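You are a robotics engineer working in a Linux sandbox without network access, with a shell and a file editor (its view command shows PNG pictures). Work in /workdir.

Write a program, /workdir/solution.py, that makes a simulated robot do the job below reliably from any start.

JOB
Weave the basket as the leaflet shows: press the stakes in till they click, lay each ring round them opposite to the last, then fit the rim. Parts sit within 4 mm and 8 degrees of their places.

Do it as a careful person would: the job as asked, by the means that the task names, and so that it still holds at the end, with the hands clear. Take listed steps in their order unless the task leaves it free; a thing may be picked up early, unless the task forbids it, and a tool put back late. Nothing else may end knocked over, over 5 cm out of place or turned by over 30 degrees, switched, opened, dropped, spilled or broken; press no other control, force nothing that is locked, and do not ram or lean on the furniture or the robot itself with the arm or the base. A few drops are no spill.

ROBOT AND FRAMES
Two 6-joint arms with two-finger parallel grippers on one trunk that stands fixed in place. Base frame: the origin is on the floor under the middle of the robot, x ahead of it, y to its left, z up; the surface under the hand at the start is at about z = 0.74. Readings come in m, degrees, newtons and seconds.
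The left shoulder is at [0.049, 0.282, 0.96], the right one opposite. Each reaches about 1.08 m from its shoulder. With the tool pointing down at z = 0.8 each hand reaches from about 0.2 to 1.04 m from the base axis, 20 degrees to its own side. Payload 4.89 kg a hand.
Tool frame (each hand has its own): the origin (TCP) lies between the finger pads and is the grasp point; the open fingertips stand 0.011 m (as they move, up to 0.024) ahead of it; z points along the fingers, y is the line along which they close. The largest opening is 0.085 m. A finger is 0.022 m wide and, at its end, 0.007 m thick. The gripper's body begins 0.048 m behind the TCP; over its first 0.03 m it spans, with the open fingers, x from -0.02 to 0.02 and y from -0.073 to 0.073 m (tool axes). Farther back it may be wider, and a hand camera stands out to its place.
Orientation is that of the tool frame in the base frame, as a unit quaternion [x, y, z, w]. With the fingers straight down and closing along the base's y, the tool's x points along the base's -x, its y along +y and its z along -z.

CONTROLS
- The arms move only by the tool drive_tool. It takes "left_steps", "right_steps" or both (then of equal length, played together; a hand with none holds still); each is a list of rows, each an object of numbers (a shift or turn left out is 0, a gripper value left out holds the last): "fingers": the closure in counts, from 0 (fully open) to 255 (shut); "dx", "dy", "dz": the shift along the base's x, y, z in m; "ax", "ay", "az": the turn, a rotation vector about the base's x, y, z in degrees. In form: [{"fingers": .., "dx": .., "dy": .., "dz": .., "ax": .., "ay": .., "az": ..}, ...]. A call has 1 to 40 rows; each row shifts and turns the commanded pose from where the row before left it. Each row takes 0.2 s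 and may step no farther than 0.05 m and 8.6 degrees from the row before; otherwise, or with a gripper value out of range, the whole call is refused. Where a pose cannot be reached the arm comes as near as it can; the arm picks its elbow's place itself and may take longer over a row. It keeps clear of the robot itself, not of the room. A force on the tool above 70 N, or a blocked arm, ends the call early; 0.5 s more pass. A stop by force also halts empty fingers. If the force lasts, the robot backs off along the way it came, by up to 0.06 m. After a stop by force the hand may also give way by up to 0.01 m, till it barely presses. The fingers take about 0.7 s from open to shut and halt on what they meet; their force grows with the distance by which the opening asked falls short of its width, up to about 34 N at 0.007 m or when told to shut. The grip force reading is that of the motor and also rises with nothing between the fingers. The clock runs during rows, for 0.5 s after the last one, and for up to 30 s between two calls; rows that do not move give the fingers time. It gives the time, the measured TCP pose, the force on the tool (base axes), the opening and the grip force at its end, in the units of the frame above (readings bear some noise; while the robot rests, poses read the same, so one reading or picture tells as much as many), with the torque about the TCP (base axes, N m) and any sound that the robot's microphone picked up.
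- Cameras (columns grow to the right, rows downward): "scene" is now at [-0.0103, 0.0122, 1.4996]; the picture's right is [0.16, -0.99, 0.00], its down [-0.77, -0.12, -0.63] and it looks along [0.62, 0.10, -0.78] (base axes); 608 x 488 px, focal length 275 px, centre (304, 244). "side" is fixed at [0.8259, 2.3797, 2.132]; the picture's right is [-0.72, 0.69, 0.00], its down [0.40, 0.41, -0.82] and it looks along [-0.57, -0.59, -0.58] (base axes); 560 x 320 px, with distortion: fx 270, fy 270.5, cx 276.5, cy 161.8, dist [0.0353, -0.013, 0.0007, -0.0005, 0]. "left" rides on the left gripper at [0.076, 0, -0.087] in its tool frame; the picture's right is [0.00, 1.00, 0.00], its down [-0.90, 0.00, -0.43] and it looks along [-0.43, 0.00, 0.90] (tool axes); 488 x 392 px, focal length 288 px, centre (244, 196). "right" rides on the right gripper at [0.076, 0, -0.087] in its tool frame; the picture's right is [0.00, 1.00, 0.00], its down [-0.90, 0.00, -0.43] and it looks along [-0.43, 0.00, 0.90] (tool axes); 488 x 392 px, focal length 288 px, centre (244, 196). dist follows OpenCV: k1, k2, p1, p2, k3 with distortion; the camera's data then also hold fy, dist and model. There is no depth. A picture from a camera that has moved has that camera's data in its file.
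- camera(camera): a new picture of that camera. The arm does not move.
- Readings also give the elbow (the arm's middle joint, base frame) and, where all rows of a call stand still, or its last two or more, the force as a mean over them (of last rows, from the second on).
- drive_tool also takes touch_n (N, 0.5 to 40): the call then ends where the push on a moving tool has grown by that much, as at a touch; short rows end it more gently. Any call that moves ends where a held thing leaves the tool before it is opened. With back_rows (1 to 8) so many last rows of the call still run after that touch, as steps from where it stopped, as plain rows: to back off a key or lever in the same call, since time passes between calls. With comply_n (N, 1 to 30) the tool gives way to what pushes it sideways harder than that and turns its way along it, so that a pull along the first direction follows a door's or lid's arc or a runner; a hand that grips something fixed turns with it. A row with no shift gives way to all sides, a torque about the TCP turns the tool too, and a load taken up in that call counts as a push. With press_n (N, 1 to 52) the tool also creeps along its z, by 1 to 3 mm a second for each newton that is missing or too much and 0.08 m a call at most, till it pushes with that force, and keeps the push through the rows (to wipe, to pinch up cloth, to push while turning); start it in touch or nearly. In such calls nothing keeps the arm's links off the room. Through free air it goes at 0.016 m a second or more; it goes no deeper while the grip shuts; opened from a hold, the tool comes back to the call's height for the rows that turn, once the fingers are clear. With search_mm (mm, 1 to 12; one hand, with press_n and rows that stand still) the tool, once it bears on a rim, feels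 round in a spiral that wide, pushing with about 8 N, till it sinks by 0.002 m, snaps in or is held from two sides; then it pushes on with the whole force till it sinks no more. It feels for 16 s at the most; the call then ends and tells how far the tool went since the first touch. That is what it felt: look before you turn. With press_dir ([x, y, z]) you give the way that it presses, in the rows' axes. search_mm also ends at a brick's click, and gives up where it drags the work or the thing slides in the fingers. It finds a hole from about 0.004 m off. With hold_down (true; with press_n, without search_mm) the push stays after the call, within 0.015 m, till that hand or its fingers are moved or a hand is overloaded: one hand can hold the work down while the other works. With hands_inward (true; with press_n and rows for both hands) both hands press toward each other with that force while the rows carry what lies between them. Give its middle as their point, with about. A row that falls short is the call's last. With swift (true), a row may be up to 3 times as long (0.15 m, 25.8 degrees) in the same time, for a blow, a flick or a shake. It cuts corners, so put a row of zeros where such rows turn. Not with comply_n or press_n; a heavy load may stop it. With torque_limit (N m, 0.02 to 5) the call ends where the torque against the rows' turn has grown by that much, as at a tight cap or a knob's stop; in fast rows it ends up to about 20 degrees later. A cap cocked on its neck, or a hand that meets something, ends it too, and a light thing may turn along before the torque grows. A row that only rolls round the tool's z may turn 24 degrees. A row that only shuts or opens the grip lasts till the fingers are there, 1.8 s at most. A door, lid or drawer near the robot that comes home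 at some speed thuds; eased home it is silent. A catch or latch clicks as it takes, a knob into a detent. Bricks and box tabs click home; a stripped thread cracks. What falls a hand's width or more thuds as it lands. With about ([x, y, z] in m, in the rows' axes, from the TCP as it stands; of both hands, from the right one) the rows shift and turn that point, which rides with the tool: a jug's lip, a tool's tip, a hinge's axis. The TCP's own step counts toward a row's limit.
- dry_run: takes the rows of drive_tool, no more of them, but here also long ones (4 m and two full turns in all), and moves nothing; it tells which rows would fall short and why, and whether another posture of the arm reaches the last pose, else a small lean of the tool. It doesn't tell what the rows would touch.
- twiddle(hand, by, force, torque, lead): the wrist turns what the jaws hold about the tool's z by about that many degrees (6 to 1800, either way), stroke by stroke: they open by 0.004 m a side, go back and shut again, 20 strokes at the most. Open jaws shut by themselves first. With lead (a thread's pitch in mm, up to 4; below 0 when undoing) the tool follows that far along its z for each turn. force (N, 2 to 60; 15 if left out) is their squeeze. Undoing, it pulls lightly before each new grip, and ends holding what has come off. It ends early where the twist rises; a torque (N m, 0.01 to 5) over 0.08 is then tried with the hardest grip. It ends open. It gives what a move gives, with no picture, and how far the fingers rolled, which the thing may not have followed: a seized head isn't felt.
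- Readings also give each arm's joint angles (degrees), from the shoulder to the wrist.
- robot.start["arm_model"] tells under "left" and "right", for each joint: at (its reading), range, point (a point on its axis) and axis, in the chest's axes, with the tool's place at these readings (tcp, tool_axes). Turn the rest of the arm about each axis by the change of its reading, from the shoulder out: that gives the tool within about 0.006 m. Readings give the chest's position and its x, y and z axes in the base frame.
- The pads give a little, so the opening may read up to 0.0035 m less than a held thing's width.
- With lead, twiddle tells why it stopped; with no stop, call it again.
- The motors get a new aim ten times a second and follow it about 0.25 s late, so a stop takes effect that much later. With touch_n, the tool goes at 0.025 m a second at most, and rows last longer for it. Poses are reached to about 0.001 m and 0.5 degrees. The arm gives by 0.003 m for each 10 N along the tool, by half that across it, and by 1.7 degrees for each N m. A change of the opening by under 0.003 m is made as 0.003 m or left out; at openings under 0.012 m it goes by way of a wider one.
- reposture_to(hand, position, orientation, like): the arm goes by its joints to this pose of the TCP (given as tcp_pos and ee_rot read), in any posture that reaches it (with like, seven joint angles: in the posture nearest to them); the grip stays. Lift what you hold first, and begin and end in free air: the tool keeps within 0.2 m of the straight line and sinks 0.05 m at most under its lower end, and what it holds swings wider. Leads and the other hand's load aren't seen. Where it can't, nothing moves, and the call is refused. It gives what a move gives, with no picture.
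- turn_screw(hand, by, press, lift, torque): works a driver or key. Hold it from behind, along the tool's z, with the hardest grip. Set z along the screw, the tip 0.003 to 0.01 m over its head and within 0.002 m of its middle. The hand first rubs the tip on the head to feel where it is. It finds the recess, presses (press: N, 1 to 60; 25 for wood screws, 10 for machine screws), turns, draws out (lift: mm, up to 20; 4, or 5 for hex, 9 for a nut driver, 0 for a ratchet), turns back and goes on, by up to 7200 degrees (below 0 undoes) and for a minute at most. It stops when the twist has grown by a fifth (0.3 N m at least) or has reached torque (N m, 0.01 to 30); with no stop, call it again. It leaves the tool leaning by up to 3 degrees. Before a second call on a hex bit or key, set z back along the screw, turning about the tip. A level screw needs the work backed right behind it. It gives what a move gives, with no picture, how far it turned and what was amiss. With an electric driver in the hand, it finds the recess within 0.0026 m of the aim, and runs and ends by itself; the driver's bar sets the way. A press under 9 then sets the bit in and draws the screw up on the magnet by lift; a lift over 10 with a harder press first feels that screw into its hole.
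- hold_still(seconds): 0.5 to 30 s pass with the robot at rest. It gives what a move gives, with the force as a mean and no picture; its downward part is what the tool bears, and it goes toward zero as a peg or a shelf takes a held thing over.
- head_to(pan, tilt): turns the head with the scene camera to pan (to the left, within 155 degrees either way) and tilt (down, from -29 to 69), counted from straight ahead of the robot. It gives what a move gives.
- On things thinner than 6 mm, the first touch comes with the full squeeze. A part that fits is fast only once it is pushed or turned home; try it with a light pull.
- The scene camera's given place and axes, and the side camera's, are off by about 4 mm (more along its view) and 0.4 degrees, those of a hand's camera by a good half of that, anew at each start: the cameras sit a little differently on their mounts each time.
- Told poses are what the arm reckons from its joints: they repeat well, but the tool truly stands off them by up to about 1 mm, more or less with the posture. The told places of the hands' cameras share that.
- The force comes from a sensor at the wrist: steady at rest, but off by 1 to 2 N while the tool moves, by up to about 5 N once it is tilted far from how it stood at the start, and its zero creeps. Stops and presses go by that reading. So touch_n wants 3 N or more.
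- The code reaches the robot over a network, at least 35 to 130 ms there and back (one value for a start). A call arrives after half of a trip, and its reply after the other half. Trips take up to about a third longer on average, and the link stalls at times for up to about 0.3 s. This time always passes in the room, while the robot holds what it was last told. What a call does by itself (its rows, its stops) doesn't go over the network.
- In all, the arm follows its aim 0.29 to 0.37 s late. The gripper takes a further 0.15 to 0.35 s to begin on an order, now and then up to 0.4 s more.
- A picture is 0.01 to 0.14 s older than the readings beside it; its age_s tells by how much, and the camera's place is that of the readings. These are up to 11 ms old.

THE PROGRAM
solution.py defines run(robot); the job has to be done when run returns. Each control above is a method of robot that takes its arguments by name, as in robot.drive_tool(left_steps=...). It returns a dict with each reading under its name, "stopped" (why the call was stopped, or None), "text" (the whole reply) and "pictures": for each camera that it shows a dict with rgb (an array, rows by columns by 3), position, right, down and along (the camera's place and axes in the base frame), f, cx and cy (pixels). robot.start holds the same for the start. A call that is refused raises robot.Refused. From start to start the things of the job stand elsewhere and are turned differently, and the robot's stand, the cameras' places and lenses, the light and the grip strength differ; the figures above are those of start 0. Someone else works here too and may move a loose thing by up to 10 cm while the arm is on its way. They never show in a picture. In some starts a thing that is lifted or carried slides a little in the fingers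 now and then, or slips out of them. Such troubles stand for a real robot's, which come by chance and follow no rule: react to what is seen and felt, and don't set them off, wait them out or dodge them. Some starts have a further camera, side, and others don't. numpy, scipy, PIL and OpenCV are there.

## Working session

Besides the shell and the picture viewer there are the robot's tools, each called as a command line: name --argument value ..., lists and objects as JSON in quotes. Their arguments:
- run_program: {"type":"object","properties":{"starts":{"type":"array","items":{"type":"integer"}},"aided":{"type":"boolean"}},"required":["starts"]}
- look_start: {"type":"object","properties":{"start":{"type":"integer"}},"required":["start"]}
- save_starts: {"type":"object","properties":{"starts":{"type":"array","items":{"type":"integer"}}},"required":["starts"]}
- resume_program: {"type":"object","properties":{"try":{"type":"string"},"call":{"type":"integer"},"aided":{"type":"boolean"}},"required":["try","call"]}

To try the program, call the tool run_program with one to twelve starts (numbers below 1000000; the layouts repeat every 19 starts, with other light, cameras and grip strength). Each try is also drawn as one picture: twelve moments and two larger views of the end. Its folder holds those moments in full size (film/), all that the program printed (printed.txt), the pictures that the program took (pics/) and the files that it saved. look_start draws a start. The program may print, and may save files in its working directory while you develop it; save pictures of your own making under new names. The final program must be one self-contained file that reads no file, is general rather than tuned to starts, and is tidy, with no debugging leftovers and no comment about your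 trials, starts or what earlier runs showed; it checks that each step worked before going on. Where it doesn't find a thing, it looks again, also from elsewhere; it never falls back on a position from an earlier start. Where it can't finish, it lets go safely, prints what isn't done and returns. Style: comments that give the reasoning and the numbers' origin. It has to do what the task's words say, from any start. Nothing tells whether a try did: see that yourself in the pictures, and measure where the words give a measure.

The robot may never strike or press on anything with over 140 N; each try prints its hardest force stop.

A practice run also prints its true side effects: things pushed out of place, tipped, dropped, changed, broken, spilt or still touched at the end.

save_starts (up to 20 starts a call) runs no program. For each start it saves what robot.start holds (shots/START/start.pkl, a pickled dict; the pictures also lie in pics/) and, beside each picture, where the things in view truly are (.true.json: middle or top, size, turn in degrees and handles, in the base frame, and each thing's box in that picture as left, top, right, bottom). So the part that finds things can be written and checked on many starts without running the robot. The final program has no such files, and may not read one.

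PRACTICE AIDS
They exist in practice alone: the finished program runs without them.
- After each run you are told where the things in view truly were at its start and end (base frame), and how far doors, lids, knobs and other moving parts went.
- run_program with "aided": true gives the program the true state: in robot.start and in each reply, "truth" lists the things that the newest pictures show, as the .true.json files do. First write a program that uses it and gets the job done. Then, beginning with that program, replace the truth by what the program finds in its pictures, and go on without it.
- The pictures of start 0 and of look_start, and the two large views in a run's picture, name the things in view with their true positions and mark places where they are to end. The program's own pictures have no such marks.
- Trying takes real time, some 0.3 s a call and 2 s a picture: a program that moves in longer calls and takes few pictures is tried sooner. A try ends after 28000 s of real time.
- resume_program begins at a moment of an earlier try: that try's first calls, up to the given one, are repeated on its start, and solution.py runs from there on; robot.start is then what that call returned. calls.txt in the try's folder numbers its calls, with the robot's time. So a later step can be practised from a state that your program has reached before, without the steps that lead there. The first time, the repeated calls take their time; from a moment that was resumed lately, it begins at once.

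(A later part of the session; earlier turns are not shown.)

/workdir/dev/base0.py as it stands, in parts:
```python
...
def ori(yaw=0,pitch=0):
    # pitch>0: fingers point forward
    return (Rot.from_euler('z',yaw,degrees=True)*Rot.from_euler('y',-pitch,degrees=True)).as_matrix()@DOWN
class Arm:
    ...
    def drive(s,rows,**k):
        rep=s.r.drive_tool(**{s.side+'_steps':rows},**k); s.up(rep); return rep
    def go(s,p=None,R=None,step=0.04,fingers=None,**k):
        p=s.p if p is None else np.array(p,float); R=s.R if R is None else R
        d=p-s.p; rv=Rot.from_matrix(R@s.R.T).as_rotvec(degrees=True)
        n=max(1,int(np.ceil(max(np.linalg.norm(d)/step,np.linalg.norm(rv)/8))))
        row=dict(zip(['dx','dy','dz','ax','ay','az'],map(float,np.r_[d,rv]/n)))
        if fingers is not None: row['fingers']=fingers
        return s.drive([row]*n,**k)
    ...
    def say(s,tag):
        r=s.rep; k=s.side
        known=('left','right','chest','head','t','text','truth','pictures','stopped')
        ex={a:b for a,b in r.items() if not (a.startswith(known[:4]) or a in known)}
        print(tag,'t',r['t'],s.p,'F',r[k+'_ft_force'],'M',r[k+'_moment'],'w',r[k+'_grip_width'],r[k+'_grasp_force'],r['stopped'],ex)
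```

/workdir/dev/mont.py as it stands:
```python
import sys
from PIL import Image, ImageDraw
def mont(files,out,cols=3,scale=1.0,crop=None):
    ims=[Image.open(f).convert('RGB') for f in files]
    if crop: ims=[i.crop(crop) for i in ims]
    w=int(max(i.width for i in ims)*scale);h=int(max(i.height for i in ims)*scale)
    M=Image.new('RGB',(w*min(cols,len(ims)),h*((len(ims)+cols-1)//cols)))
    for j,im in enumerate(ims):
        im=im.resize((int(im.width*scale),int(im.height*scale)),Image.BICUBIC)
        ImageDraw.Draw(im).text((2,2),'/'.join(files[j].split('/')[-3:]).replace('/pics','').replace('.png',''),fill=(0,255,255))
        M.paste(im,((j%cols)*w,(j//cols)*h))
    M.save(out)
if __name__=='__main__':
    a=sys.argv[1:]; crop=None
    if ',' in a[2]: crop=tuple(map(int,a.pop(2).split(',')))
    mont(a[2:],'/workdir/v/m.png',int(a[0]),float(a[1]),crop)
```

```bash
cd /workdir; D=$(ls -d runs/* | tail -1); head -42 $D/printed.txt | cut -c1-260; F=($D/pics/*right.png); python3 dev/mont.py 3 1.0 ${F[@]:1}
```

```text
go t 4.4 [ 0.7587 -0.0378  0.9492] F [-0.3, 1.0, 0.0] M [-0.15, -0.05, -0.01] w 0.0853 0.0 None {}
hold t 5.5 [ 0.7582 -0.0379  0.9497] F [-0.4, 0.8, -0.1] M [-0.12, -0.05, -0.01] w 0.0853 0.0 None {}
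hold t 6.6 [ 0.7582 -0.0379  0.9496] F [-0.4, 0.5, 0.1] M [-0.08, -0.05, -0.01] w 0.0853 0.0 None {}
dx t 7.8 [ 0.698  -0.0379  0.9493] F [0.0, 0.3, 0.5] M [-0.04, 0.02, 0.0] w 0.0853 0.0 None {}
back t 9.0 [ 0.7578 -0.0381  0.9494] F [-0.7, 0.5, -0.2] M [-0.08, -0.11, 0.0] w 0.0853 0.0 None {}
still t 10.2 [ 0.7577 -0.0381  0.9497] F [-0.8, 1.0, -0.2] M [-0.13, -0.1, 0.0] w 0.0853 0.1 None {}
f50 t 11.5 [ 0.7577 -0.0381  0.9496] F [-0.7, 0.9, -0.4] M [-0.13, -0.09, 0.0] w 0.0685 0.1 None {}
f100 t 12.9 [ 0.7577 -0.0381  0.9496] F [-0.7, 0.9, -0.4] M [-0.12, -0.09, 0.0] w 0.0524 0.0 None {}
f150 t 14.3 [ 0.7577 -0.0381  0.9496] F [-0.6, 1.0, -0.3] M [-0.14, -0.06, -0.01] w 0.0351 0.0 None {}
f200 t 15.7 [ 0.7577 -0.0381  0.9496] F [-0.9, 0.9, -0.5] M [-0.13, -0.12, 0.0] w 0.0183 0.1 None {}
f230 t 17.1 [ 0.7577 -0.0381  0.9496] F [-0.6, 0.8, -0.3] M [-0.11, -0.08, 0.0] w 0.0084 0.1 None {}
f255 t 18.5 [ 0.7577 -0.0381  0.9497] F [-0.8, 1.1, -0.3] M [-0.16, -0.1, -0.01] w 0.0 27.5 None {}
f180 t 20.1 [ 0.7577 -0.0381  0.9496] F [-0.8, 1.0, -0.4] M [-0.15, -0.11, -0.01] w 0.0248 0.0 None {}
above t 21.5 [ 0.7585 -0.038   0.8998] F [0.1, 0.8, 1.0] M [-0.13, 0.0, -0.01] w 0.0248 0.0 None {}
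down t 23.5 [ 0.7585 -0.0381  0.8462] F [-0.1, 1.3, 0.6] M [-0.18, -0.03, 0.02] w 0.0248 0.1 None {}
grip t 25.0 [ 0.7584 -0.0376  0.8461] F [-0.4, 3.2, 0.5] M [0.11, -0.04, 0.01] w 0.0069 33.3 None {}
up t 26.8 [ 0.7575 -0.0388  0.8899] F [-0.4, 0.6, -0.6] M [-0.09, -0.05, -0.01] w 0.0069 33.3 None {}
    {'name': 'rolled paper stake', 'centre': [0.757, -0.04, 0.845], 'size': [0.007, 0.007, 0.111], 'yaw': 91.0, 'tilt': 1, 'foot_top_z': [0.789, 0.901]}
over t 29.7 [0.6452 0.1172 0.8899] F [-0.1, -0.1, 0.3] M [0.02, -0.03, 0.0] w 0.0069 33.4 None {}
hover t 31.2 [0.6454 0.1171 0.8715] F [0.3, 0.3, 0.5] M [-0.04, 0.04, -0.01] w 0.0069 33.6 None {}
    {'name': 'rolled paper stake', 'centre': [0.645, 0.117, 0.827], 'size': [0.007, 0.007, 0.111], 'yaw': 91.0, 'tilt': 1, 'foot_top_z': [0.771, 0.882]}
in t 33.0 [0.6453 0.1174 0.8696] F [0.3, 0.4, 0.6] M [-0.05, 0.04, 0.0] w 0.0069 32.4 None {}
in t 34.5 [0.6453 0.1174 0.8675] F [0.2, 0.5, 1.6] M [-0.06, 0.03, -0.01] w 0.0069 33.3 None {}
in t 36.1 [0.6454 0.1173 0.8654] F [-0.3, 1.3, 0.8] M [-0.19, 0.01, -0.02] w 0.0069 32.8 None {}
in t 37.7 [0.6454 0.1173 0.8637] F [0.0, 1.0, 0.8] M [-0.15, 0.0, 0.01] w 0.0069 32.9 None {}
in t 39.3 [0.6453 0.1173 0.8615] F [0.1, 1.3, 0.9] M [-0.2, 0.02, 0.0] w 0.0069 32.8 None {}
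in t 40.9 [0.6453 0.1173 0.8595] F [-0.2, 1.2, 1.0] M [-0.15, -0.01, 0.0] w 0.0069 32.8 None {}
in t 42.5 [0.6453 0.1173 0.8575] F [-0.1, 1.2, 1.2] M [-0.17, -0.01, 0.0] w 0.0069 33.3 None {}
in t 44.0 [0.6454 0.1175 0.8574] F [-0.1, 1.1, 4.7] M [-0.18, 0.07, 0.0] w 0.0069 33.2 None {}
in t 45.6 [0.6455 0.1177 0.8563] F [-0.6, 0.1, 7.0] M [-0.13, 0.11, 0.01] w 0.0069 33.7 None {'heard': 'snap'}
in t 47.2 [0.6455 0.1178 0.8563] F [-1.3, -0.6, 11.0] M [-0.14, 0.12, 0.01] w 0.0069 33.5 None {}
in t 48.8 [0.6456 0.1178 0.8563] F [-2.1, -1.5, 14.6] M [-0.13, 0.16, 0.01] w 0.0069 33.3 None {}
in t 50.4 [0.6456 0.1178 0.8563] F [-2.8, -2.1, 18.3] M [-0.16, 0.2, 0.02] w 0.0069 33.2 None {}
in t 52.0 [0.6457 0.1177 0.8562] F [-3.8, -0.5, 21.9] M [-0.16, 0.16, 0.01] w 0.0069 33.3 None {}
in t 53.6 [0.6461 0.1178 0.855 ] F [-3.6, -2.4, 23.0] M [-0.21, 0.06, -0.01] w 0.0069 33.0 None {}
t: 53.6
left_tcp_pos: [0.449, 0.4492, 1.0502]
left_ee_rot: [0.0, 1.0, 0.001, 0.001]
left_ft_force: [-0.2, 0.1, 0.3]
left_mean force: [-0.2, 0.15, 0.26]
left_moment: [-0.03, -0.01, 0.01]
left_grip_width: 0.0853
```

View /workdir/v/m.png

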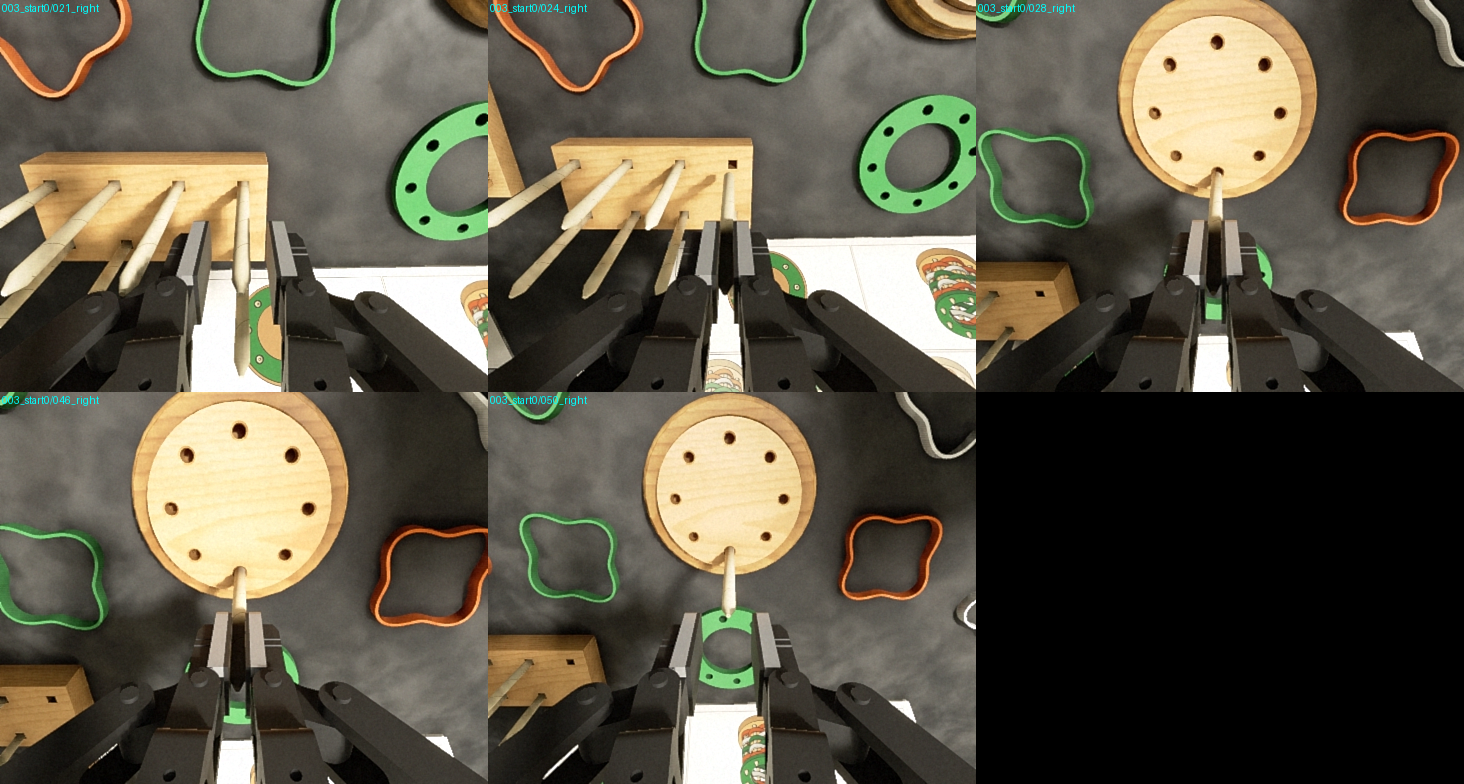

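```bash
cd /workdir
cat dev/base0.py - > solution.py <<'EOF'
def show(rep,near,name,rad=0.02):
    for t in rep['truth']:
        if name in t['name'] and np.hypot(t['centre'][0]-near[0],t['centre'][1]-near[1])<rad: print('   ',t['name'],t['centre'],t['yaw'],t['tilt'],t['foot_top_z'])
def run(robot):
    L=Arm(robot,'left'); R=Arm(robot,'right')
    B=np.array([0.6053,0.117])
    L.go([0.45,0.45,1.05])
    S=[(x,y) for x in (.758,.802) for y in (-.0375,-.0775,-.1175,-.1575)]
    for s,a in zip(S,(0,45,-45,90,-90,135,-135,180)):
        h=B+.04*np.array([np.cos(np.radians(a)),np.sin(np.radians(a))])
        R.go([*s,0.92],ori(),fingers=180)
        R.go([*s,0.846],ori(),step=.01)
        R.drive([{'fingers':255}]); R.say('grip')
        R.go([*s,0.985],ori(),step=.015)
        R.go([*h,0.985],ori(),step=.03)
        R.go([*h,0.875],ori(),step=.02)
        R.go([*h,0.871],ori(),step=.002); R.say('hover')
        R.drive([{'dz':-0.002}]*12,touch_n=14); R.say('in')
        R.drive([{'fingers':190}])
        R.go(R.p+[0,0,0.07]);
    show(robot.camera(camera='right'),B,'stake',.05)
    rings=[(R,.54,-.148,-45),(R,.66,-.147,-97),(L,.531,.283,-3),(R,.66,-.022,-52),(R,.505,-.016,-96),(L,.708,.388,-82),(L,.413,.153,-90),(L,.66,.257,-45)]
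    def u(a): return np.array([np.cos(np.radians(a)),np.sin(np.radians(a))])
    for i,(A,x,y,yaw) in enumerate(rings):
        if A is L: R.go([.5,-.35,1.0],ori())
        else: L.go([.45,.45,1.0],ori())
        g=(yaw+45+45)%90-45
        p=np.array([x,y])+.0215*u(g)
        A.go([*p,0.92],ori(g),fingers=0)
        A.go([*p,0.78],ori(g),step=.03)
        A.go([*p,0.7565],ori(g),step=.005); A.say('down')
        if i<3: robot.camera(camera=A.side)
        A.drive([{'fingers':45}]); A.say('grip')
        A.go([*p,0.92],ori(g),step=.02)
        show(robot.camera(camera=A.side),(x,y),'ring')
        g=(45 if A is R else -45) if i%2==0 else 0
        p=B+.0215*u(g)
        A.go([*p,0.92],ori(g),step=.03)
        A.go([*p,0.888],ori(g),step=.008); A.say('hover')
        show(robot.camera(camera=A.side),B,'ring')
        A.go([*p,max(0.80,.7565+.029+.01*i)],ori(g),step=.005,touch_n=4); A.say('lower')
        if i<3: robot.camera(camera=A.side)
        if A.rep['stopped']: A.drive([{'dz':.004}])
        A.drive([{'fingers':0}]); A.say('open')
        A.go([*p,0.92],ori(g),step=.015)
        show(robot.camera(camera=A.side),B,'ring')
    A=L; g=-80+90-22.5
    p=np.array([.76,.117])+.039*u(g+90)
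    A.go([*p,0.92],ori(g),fingers=140)
    A.go([*p,0.79],ori(g),step=.02)
    A.go([*p,0.765],ori(g),step=.005,touch_n=4); A.say('down')
    A.drive([{'fingers':255}]); A.say('grip')
    A.go([*p,0.92],ori(g),step=.02)
    g=-22.5; p=B+.039*u(g+90)
    A.go([*p,0.92],ori(g),step=.03)
    A.go([*p,0.897],ori(g),step=.008); A.say('hover')
    show(robot.camera(camera=A.side),B,'rim')
    for i in range(16):
        rep=A.drive([{'dz':-0.002},{},{}]); A.say('in')
        if rep['left_ft_force'][2]>12: break
    A.drive([{'fingers':140}]); A.say('open')
    A.go([*p,0.95],ori(g),step=.015)
    show(robot.camera(camera=A.side),B,'ri')
EOF
```

```text
(no output)
```

run_program --starts '[0]' --aided true

```text
start 0: the program ran to its end; ended at 409 s after 232 calls; force stops 0; side effects: none; picture: runs/004_start0/film.png
truly, at the start (base frame, m): orange wavy ring middle [0.413, 0.153, 0.745], turned -90.0 degrees; orange wavy ring middle [0.54, -0.148, 0.745], turned -45.0 degrees; white wavy ring middle [0.708, 0.388, 0.745], turned -82.0 degrees; green wavy ring middle [0.66, -0.022, 0.745], turned -52.0 degrees; green wavy ring middle [0.505, -0.016, 0.745], turned -96.0 degrees; white wavy ring middle [0.531, 0.283, 0.745], turned -3.0 degrees; orange wavy ring middle [0.66, -0.147, 0.745], turned -97.0 degrees; orange wavy ring middle [0.66, 0.257, 0.745], turned -45.0 degrees; basket rim middle [0.76, 0.117, 0.744], turned -80.0 degrees; rolled paper stake middle [0.758, -0.038, 0.802], turned 90.0 degrees; rolled paper stake middle [0.758, -0.078, 0.802], turned 90.0 degrees; rolled paper stake middle [0.758, -0.118, 0.802], turned 90.0 degrees; rolled paper stake middle [0.758, -0.158, 0.801], turned 90.0 degrees; rolled paper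 stake middle [0.802, -0.038, 0.802], turned 90.0 degrees; rolled paper stake middle [0.802, -0.077, 0.802], turned 90.0 degrees; rolled paper stake middle [0.802, -0.117, 0.802], turned 90.0 degrees
truly, at the end (base frame, m): orange wavy ring middle [0.604, 0.116, 0.832], turned -90.0 degrees; orange wavy ring middle [0.605, 0.116, 0.773], turned -2.0 degrees; white wavy ring middle [0.605, 0.117, 0.822], turned -46.0 degrees; green wavy ring middle [0.607, 0.117, 0.803], turned -45.0 degrees; green wavy ring middle [0.605, 0.117, 0.813], turned -91.0 degrees; white wavy ring middle [0.605, 0.115, 0.793], turned -90.0 degrees; orange wavy ring middle [0.606, 0.117, 0.783], turned -135.0 degrees; orange wavy ring middle [0.605, 0.117, 0.842], turned -45.0 degrees; basket rim middle [0.605, 0.116, 0.851], turned -90.0 degrees; rolled paper stake middle [0.645, 0.117, 0.812], turned 110.0 degrees; rolled paper stake middle [0.634, 0.145, 0.812], turned 91.0 degrees; rolled paper stake middle [0.633, 0.088, 0.812], turned 92.0 degrees; rolled paper stake middle [0.605, 0.157, 0.812], turned 91.0 degrees; rolled paper stake middle [0.605, 0.077, 0.812], turned 90.0 degrees; rolled paper stake middle [0.577, 0.145, 0.812], turned 113.0 degrees; rolled paper stake middle [0.577, 0.089, 0.812], turned 90.0 degrees
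0.0384 0.0 None {}
grip t 376.6 [0.7683 0.1553 0.7648] F [0.1, -0.4, 0.7] M [0.05, 0.04, 0.01] w 0.0216 33.5 None {}
hover t 382.1 [0.6207 0.1526 0.8968] F [0.0, -0.3, 0.1] M [0.04, 0.02, 0.03] w 0.0216 32.9 None {}
    basket rim [0.606, 0.116, 0.876] -90.0 0 [0.872, 0.88]
in t 383.7 [0.6208 0.1524 0.8948] F [-0.1, -0.1, 0.2] M [0.02, 0.01, 0.01] w 0.0216 34.0 None {}
in t 385.1 [0.621  0.1525 0.8928] F [-0.1, -0.3, 0.3] M [0.04, 0.0, 0.02] w 0.0216 33.9 None {}
in t 386.4 [0.6208 0.1525 0.8907] F [0.1, -0.7, 0.1] M [0.1, 0.04, 0.01] w 0.0216 33.8 None {}
in t 387.8 [0.6209 0.1524 0.8887] F [0.0, -0.1, 0.3] M [0.02, 0.03, 0.02] w 0.0216 33.2 None {}
in t 389.2 [0.6208 0.1526 0.8866] F [-0.5, -0.5, 0.1] M [0.07, -0.04, 0.02] w 0.0216 34.0 None {}
in t 390.6 [0.6209 0.1526 0.8845] F [0.2, 0.0, 0.4] M [0.06, 0.06, 0.01] w 0.0216 34.1 None {}
in t 392.0 [0.6206 0.1527 0.8827] F [-0.2, -0.1, 0.3] M [0.04, 0.0, 0.02] w 0.0216 33.5 None {}
in t 393.4 [0.6207 0.1528 0.8808] F [-0.1, 0.1, -0.1] M [0.0, 0.01, 0.02] w 0.0216 33.9 None {}
in t 394.7 [0.6207 0.1524 0.8788] F [0.3, 0.4, 0.3] M [-0.05, 0.06, 0.02] w 0.0216 33.5 None {}
in t 396.2 [0.6206 0.1527 0.8765] F [0.0, 0.0, 0.3] M [-0.01, 0.03, 0.02] w 0.0216 33.6 None {}
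in t 397.6 [0.6206 0.1525 0.8746] F [-0.2, -0.1, 0.4] M [0.01, -0.01, 0.0] w 0.0216 33.8 None {}
in t 398.9 [0.6207 0.1525 0.8728] F [-0.2, -0.1, 0.5] M [0.03, 0.0, 0.01] w 0.0216 33.8 None {}
in t 400.3 [0.6208 0.1525 0.8724] F [-0.9, -0.1, 4.2] M [0.08, 0.02, 0.01] w 0.0216 33.1 None {}
in t 401.7 [0.621  0.1525 0.8723] F [-1.1, 0.5, 7.2] M [0.05, 0.11, 0.0] w 0.0216 33.6 None {}
in t 403.1 [0.6211 0.1525 0.8723] F [-2.3, 0.9, 11.7] M [0.02, 0.16, -0.02] w 0.0216 33.7 None {}
in t 404.5 [0.6213 0.1527 0.872 ] F [-3.8, 1.7, 16.6] M [-0.03, 0.16, -0.03] w 0.0216 33.5 None {}
open t 406.5 [0.6212 0.1528 0.8722] F [-0.1, -0.2, 0.8] M [0.01, 0.01, 0.02] w 0.0379 0.1 None {}
    orange wavy ring [0.604, 0.116, 0.832] -90.0 0 [0.827, 0.837]
    orange wavy ring [0.605, 0.116, 0.773] -2.0 0 [0.768, 0.778]
    white wavy ring [0.605, 0.117, 0.822] -46.0 0 [0.817, 0.827]
    green wavy ring [0.607, 0.117, 0.803] -45.0 0 [0.798, 0.808]
    green wavy ring [0.605, 0.117, 0.813] -91.0 0 [0.808, 0.818]
    white wavy ring [0.605, 0.115, 0.793] -90.0 0 [0.788, 0.798]
    orange wavy ring [0.606, 0.117, 0.783] -135.0 0 [0.778, 0.788]
    orange wavy ring [0.605, 0.117, 0.842] -45.0 0 [0.837, 0.847]
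    basket rim [0.605, 0.116, 0.851] -90.0 0 [0.847, 0.855]
```

```bash
cd /workdir; D=$(ls -d runs/* | tail -1); grep -v "^hover" $D/printed.txt | head -90 | sed 's/M \[[^]]*\]//; s/None {}//; s/wavy ring//' | cut -c1-200 | awk '!s[$0]++'; F=($(ls $D/pics/*.png)); python3 dev/mont.py 4 0.9 ${F[@]:4:9} ${F[@]: -3}
```

```text
grip t 8.3 [ 0.7582 -0.037   0.8455] F [0.3, 0.9, 1.2]  w 0.0069 33.2 
in t 20.6 [0.6455 0.1171 0.8554] F [0.6, 0.6, 0.8]  w 0.0069 32.7 stopped in row 12 (right hand): the force on the tool changed by as much as was asked; the commanded pose now lies on the row's line, 
grip t 29.1 [ 0.7577 -0.0776  0.8458] F [0.3, 1.1, 0.9]  w 0.0069 33.8 
in t 41.0 [0.6337 0.1454 0.8561] F [-0.5, 1.2, 2.0]  w 0.0069 32.9 stopped in row 12 (right hand): the force on the tool changed by as much as was asked; the commanded pose now lies on the row's line,
grip t 49.9 [ 0.758  -0.1177  0.8462] F [0.0, 2.5, 0.9]  w 0.0069 33.0 
in t 61.9 [0.633  0.089  0.8564] F [-0.1, 1.1, 1.3]  w 0.0069 32.9 stopped in row 12 (right hand): the force on the tool changed by as much as was asked; the commanded pose now lies on the row's line,
grip t 70.6 [ 0.7581 -0.1572  0.845 ] F [-0.1, 1.7, 0.5]  w 0.0069 33.1 
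in t 83.5 [0.6057 0.1576 0.8553] F [-0.1, 0.7, 2.3]  w 0.0069 33.2 stopped in row 12 (right hand): the force on the tool changed by as much as was asked; the commanded pose now lies on the row's line,
grip t 92.4 [ 0.8022 -0.0371  0.8465] F [0.4, 0.9, 1.0]  w 0.0069 33.7 
in t 104.2 [0.605  0.0778 0.8566] F [-0.4, 0.9, 2.1]  w 0.0069 33.0 stopped in row 12 (right hand): the force on the tool changed by as much as was asked; the commanded pose now lies on the row's line
grip t 112.7 [ 0.8018 -0.077   0.8466] F [-0.2, 1.2, 1.2]  w 0.0069 33.2 
in t 125.1 [0.5771 0.1463 0.8563] F [0.8, 0.5, 1.8]  w 0.0069 33.0 stopped in row 12 (right hand): the force on the tool changed by as much as was asked; the commanded pose now lies on the row's line,
grip t 134.2 [ 0.8024 -0.1172  0.8458] F [-0.7, 1.2, 0.6]  w 0.0069 33.1 
in t 146.6 [0.5767 0.0896 0.8558] F [-0.1, 0.5, 1.5]  w 0.0069 33.0 stopped in row 12 (right hand): the force on the tool changed by as much as was asked; the commanded pose now lies on the row's line
grip t 155.7 [ 0.8025 -0.1571  0.8457] F [-0.4, 1.7, 0.8]  w 0.0069 33.2 
in t 168.4 [0.5653 0.1176 0.8557] F [-0.6, 0.4, 2.3]  w 0.0069 33.1 stopped in row 12 (right hand): the force on the tool changed by as much as was asked; the commanded pose now lies on the row's line
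    rolled paper stake [0.645, 0.117, 0.812] 110.0 0 [0.756, 0.867]
    rolled paper stake [0.634, 0.145, 0.812] 91.0 0 [0.756, 0.867]
    rolled paper stake [0.633, 0.088, 0.812] 92.0 0 [0.756, 0.867]
    rolled paper stake [0.606, 0.157, 0.812] 91.0 0 [0.756, 0.867]
    rolled paper stake [0.605, 0.077, 0.812] 90.0 0 [0.756, 0.867]
    rolled paper stake [0.577, 0.145, 0.812] 113.0 0 [0.756, 0.867]
    rolled paper stake [0.577, 0.089, 0.812] 90.0 0 [0.756, 0.867]
down t 178.1 [ 0.561  -0.1484  0.7561] F [0.1, 1.1, 0.7]  w 0.0853 0.0 
grip t 180.2 [ 0.561  -0.1483  0.7561] F [0.2, 1.0, 1.0]  w 0.076 20.1 
    orange  [0.54, -0.149, 0.909] -46.0 0 [0.903, 0.914]
    orange  [0.605, 0.116, 0.877] -1.0 1 [0.872, 0.883]
lower t 191.2 [0.6201 0.1328 0.8246] F [0.1, 0.4, 1.2]  w 0.076 19.8 stopped in row 15 (right hand): the force on the tool changed by as much as was asked; the commanded pose now lies on the row's lin
open t 193.7 [0.6204 0.1319 0.829 ] F [-0.2, 0.9, -0.2]  w 0.0853 0.0 
    orange  [0.606, 0.116, 0.773] -2.0 0 [0.768, 0.778]
down t 202.8 [ 0.6772 -0.1338  0.7567] F [-0.2, 0.7, 0.1]  w 0.0853 0.0 
grip t 205.1 [ 0.6772 -0.1338  0.7566] F [-0.1, 0.9, 0.4]  w 0.076 20.2 
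    orange  [0.66, -0.148, 0.91] -98.0 0 [0.905, 0.915]
    orange  [0.605, 0.117, 0.877] -135.0 0 [0.872, 0.882]
lower t 215.8 [0.6271 0.1173 0.8244] F [-1.1, 0.8, 1.7]  w 0.076 20.1 stopped in row 15 (right hand): the force on the tool changed by as much as was asked; the commanded pose now lies on the row's li
open t 218.3 [0.627  0.1173 0.8286] F [0.0, 1.0, -0.5]  w 0.0853 0.0 
    orange  [0.607, 0.117, 0.783] -135.0 0 [0.778, 0.788]
down t 229.9 [0.5468 0.298  0.7565] F [-0.1, 0.3, 0.7]  w 0.0853 0.1 
grip t 232.1 [0.5467 0.298  0.7565] F [0.0, 0.0, 0.8]  w 0.076 19.9 
    white  [0.53, 0.283, 0.908] -2.0 0 [0.903, 0.913]
    white  [0.606, 0.116, 0.877] -89.0 0 [0.871, 0.882]
lower t 243.4 [0.6212 0.1015 0.8242] F [0.7, 0.2, 0.5]  w 0.076 20.3 stopped in row 15 (left hand): the force on the tool changed by as much as was asked; the commanded pose now lies on the row's line
open t 245.9 [0.621  0.1016 0.8288] F [-0.5, -0.1, 0.3]  w 0.0853 0.0 
    white  [0.606, 0.116, 0.793] -90.0 0 [0.788, 0.798]
down t 259.2 [ 0.6817 -0.025   0.7565] F [0.0, 1.5, 1.3]  w 0.0853 0.1 
grip t 261.3 [ 0.6817 -0.025   0.7566] F [-0.2, 1.3, 1.4]  w 0.076 20.0 
    green  [0.66, -0.023, 0.91] -52.0 0 [0.904, 0.915]
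    green  [0.605, 0.116, 0.875] -45.0 7 [0.861, 0.888]
lower t 271.5 [0.6264 0.1173 0.8245] F [-1.7, 1.1, 1.0]  w 0.076 20.2 stopped in row 15 (right hand): the force on the tool changed by as much as was asked; the commanded pose now lies on the row's li
open t 273.9 [0.6266 0.1173 0.8286] F [-0.4, 0.9, 0.2]  w 0.0853 0.1 
    orange  [0.605, 0.116, 0.773] -2.0 0 [0.768, 0.778]
    green  [0.607, 0.117, 0.803] -45.0 0 [0.798, 0.808]
    white  [0.605, 0.116, 0.793] -90.0 0 [0.788, 0.798]
    orange  [0.606, 0.117, 0.783] -135.0 0 [0.778, 0.788]
down t 282.5 [ 0.522  -0.0024  0.757 ] F [0.5, 1.6, 1.2]  w 0.0853 0.0 
grip t 284.6 [ 0.522  -0.0025  0.757 ] F [0.3, 1.3, 1.2]  w 0.076 19.6 
    green  [0.505, -0.017, 0.908] -97.0 0 [0.903, 0.914]
    green  [0.606, 0.116, 0.875] -91.0 1 [0.87, 0.881]
lower t 295.8 [0.6202 0.1325 0.8253] F [-0.8, 2.3, 1.9]  w 0.076 20.5 stopped in row 13 (right hand): the force on the tool changed by as much as was asked; the commanded pose now lies on the row's li
open t 298.2 [0.6201 0.1324 0.8291] F [-0.3, 1.4, 0.3]  w 0.0853 0.0 
    green  [0.606, 0.117, 0.813] -91.0 0 [0.808, 0.818]
down t 309.8 [0.7249 0.3755 0.7564] F [-0.3, -0.4, 0.7]  w 0.0853 0.0 
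grip t 312.1 [0.7248 0.3755 0.7565] F [-0.4, -0.1, 0.2]  w 0.076 20.2 
    white  [0.707, 0.388, 0.909] -82.0 1 [0.903, 0.914]
    white  [0.605, 0.117, 0.876] -45.0 0 [0.871, 0.882]
lower t 322.5 [0.6271 0.1168 0.8353] F [-0.1, 0.0, 0.6]  w 0.076 20.1 
open t 323.9 [0.627  0.117  0.8351] F [0.0, 0.1, 0.5]  w 0.0853 0.0 
```

View /workdir/v/m.png

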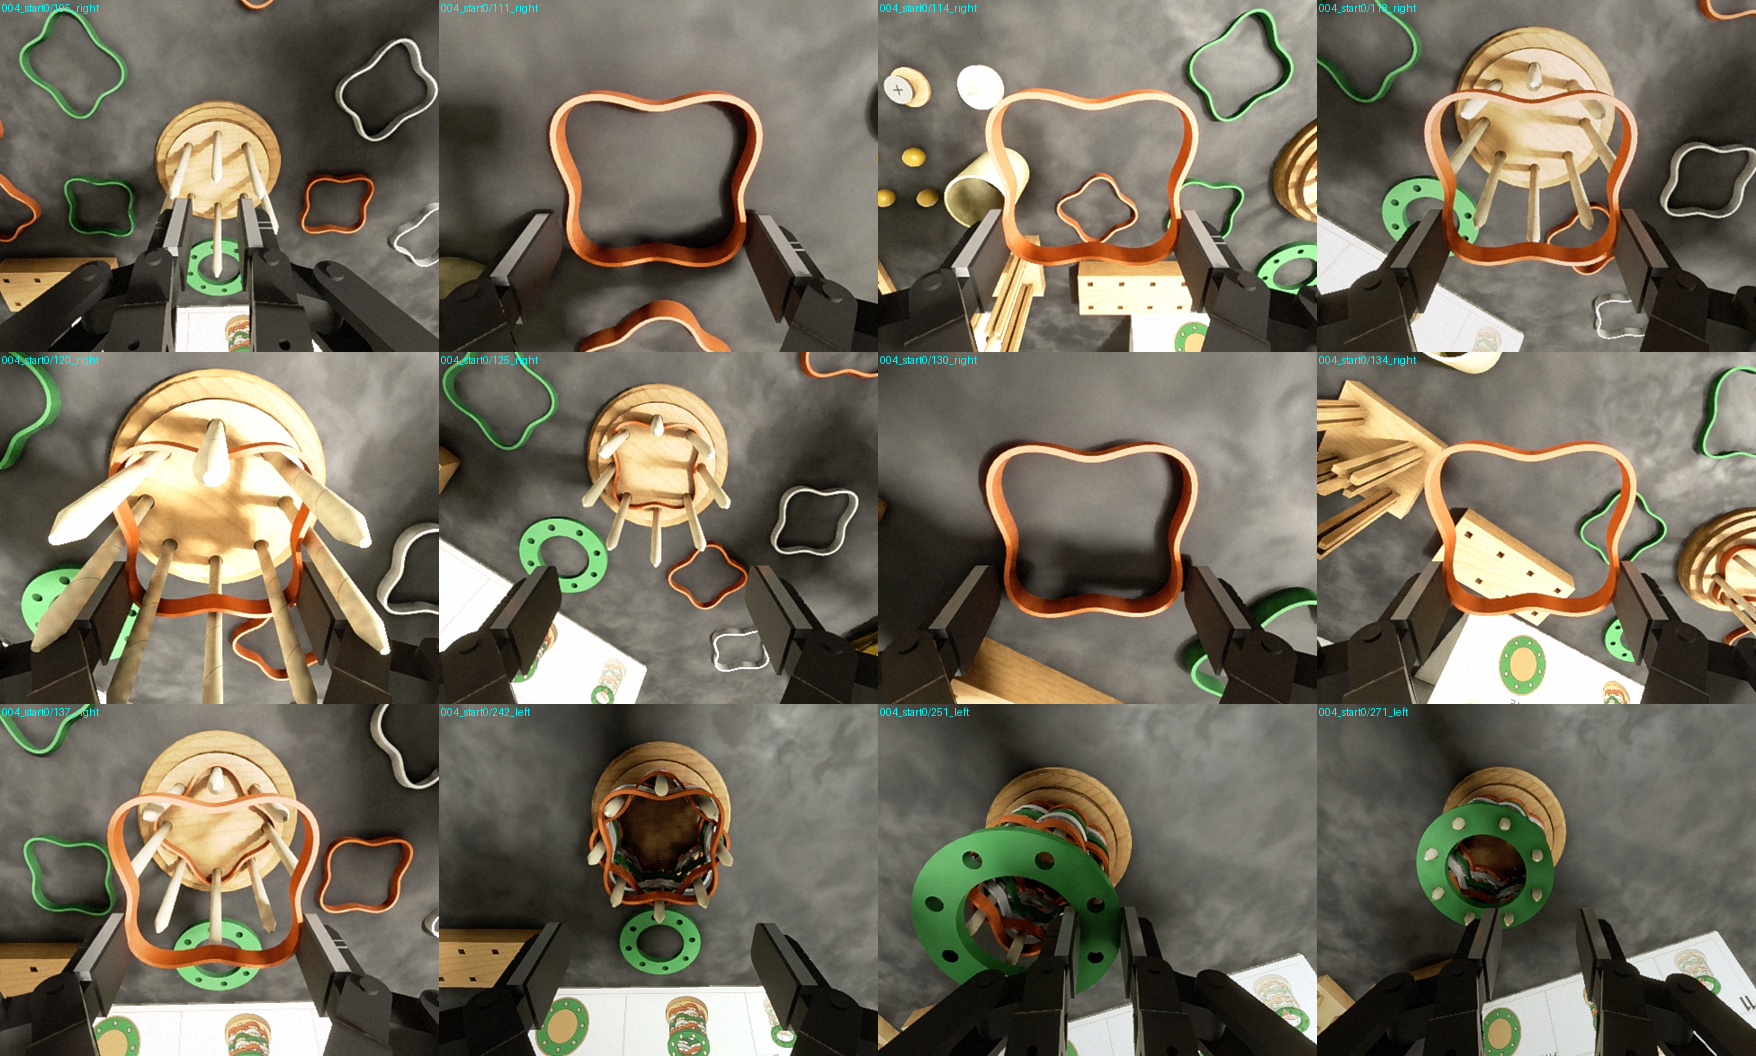

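```bash
cd /workdir; D=runs/004_start0; grep -m1 "^in" $D/printed.txt; grep -o "{'heard.*" $D/printed.txt | uniq -c; grep -A3 "^lower" $D/printed.txt | tail -9 | cut -c1-170; grep "^down" $D/printed.txt | tail -1
cat > /tmp/z.py <<'EOF'
from PIL import Image
a=Image.open('/workdir/runs/002_start0/pics/008_left.png').rotate(180)
M=Image.new('RGB',(1500,600))
M.paste(a.crop((100,110,400,230)).resize((1500,600),Image.LANCZOS),(0,0))
M.save('/workdir/v/z.png')
EOF
python3 /tmp/z.py
```

```text
in t 20.6 [0.6455 0.1171 0.8554] F [0.6, 0.6, 0.8] M [-0.06, 0.02, 0.0] w 0.0069 32.7 stopped in row 12 (right hand): the force on the tool changed by as much as was asked; the commanded pose now lies on the row's line, as far along as the tool got {'heard': 'snap', 'stopped in row 12 (right hand)': "the force on the tool changed by as much as was asked; the commanded pose now lies on the row's line, as far along as the tool got"}
      8 {'heard': 'snap', 'stopped in row 12 (right hand)': "the force on the tool changed by as much as was asked; the commanded pose now lies on the row's line, as far along as the tool got"}
lower t 344.4 [0.6205 0.1016 0.8451] F [-0.6, -0.2, 0.6] M [0.02, -0.07, 0.03] w 0.076 20.8 None {}
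open t 345.8 [0.6205 0.1016 0.845 ] F [0.0, -0.3, 0.8] M [0.04, 0.03, 0.03] w 0.0853 0.0 None {}
    orange wavy ring [0.604, 0.117, 0.833] -90.0 0 [0.828, 0.838]
    orange wavy ring [0.605, 0.116, 0.773] -2.0 0 [0.768, 0.778]
--
lower t 365.3 [0.627  0.1173 0.8555] F [-0.1, -0.3, 0.5] M [0.04, 0.04, 0.03] w 0.076 19.7 None {}
open t 366.7 [0.6269 0.1172 0.8555] F [-0.3, 0.0, 0.6] M [-0.01, -0.02, 0.03] w 0.0853 0.1 None {}
    orange wavy ring [0.604, 0.117, 0.833] -90.0 0 [0.828, 0.838]
    orange wavy ring [0.605, 0.116, 0.773] -2.0 0 [0.768, 0.778]
down t 375.0 [0.7684 0.1553 0.7649] F [0.0, -0.5, 0.6] M [0.05, 0.03, 0.01] w 0.0384 0.0 None {}
```

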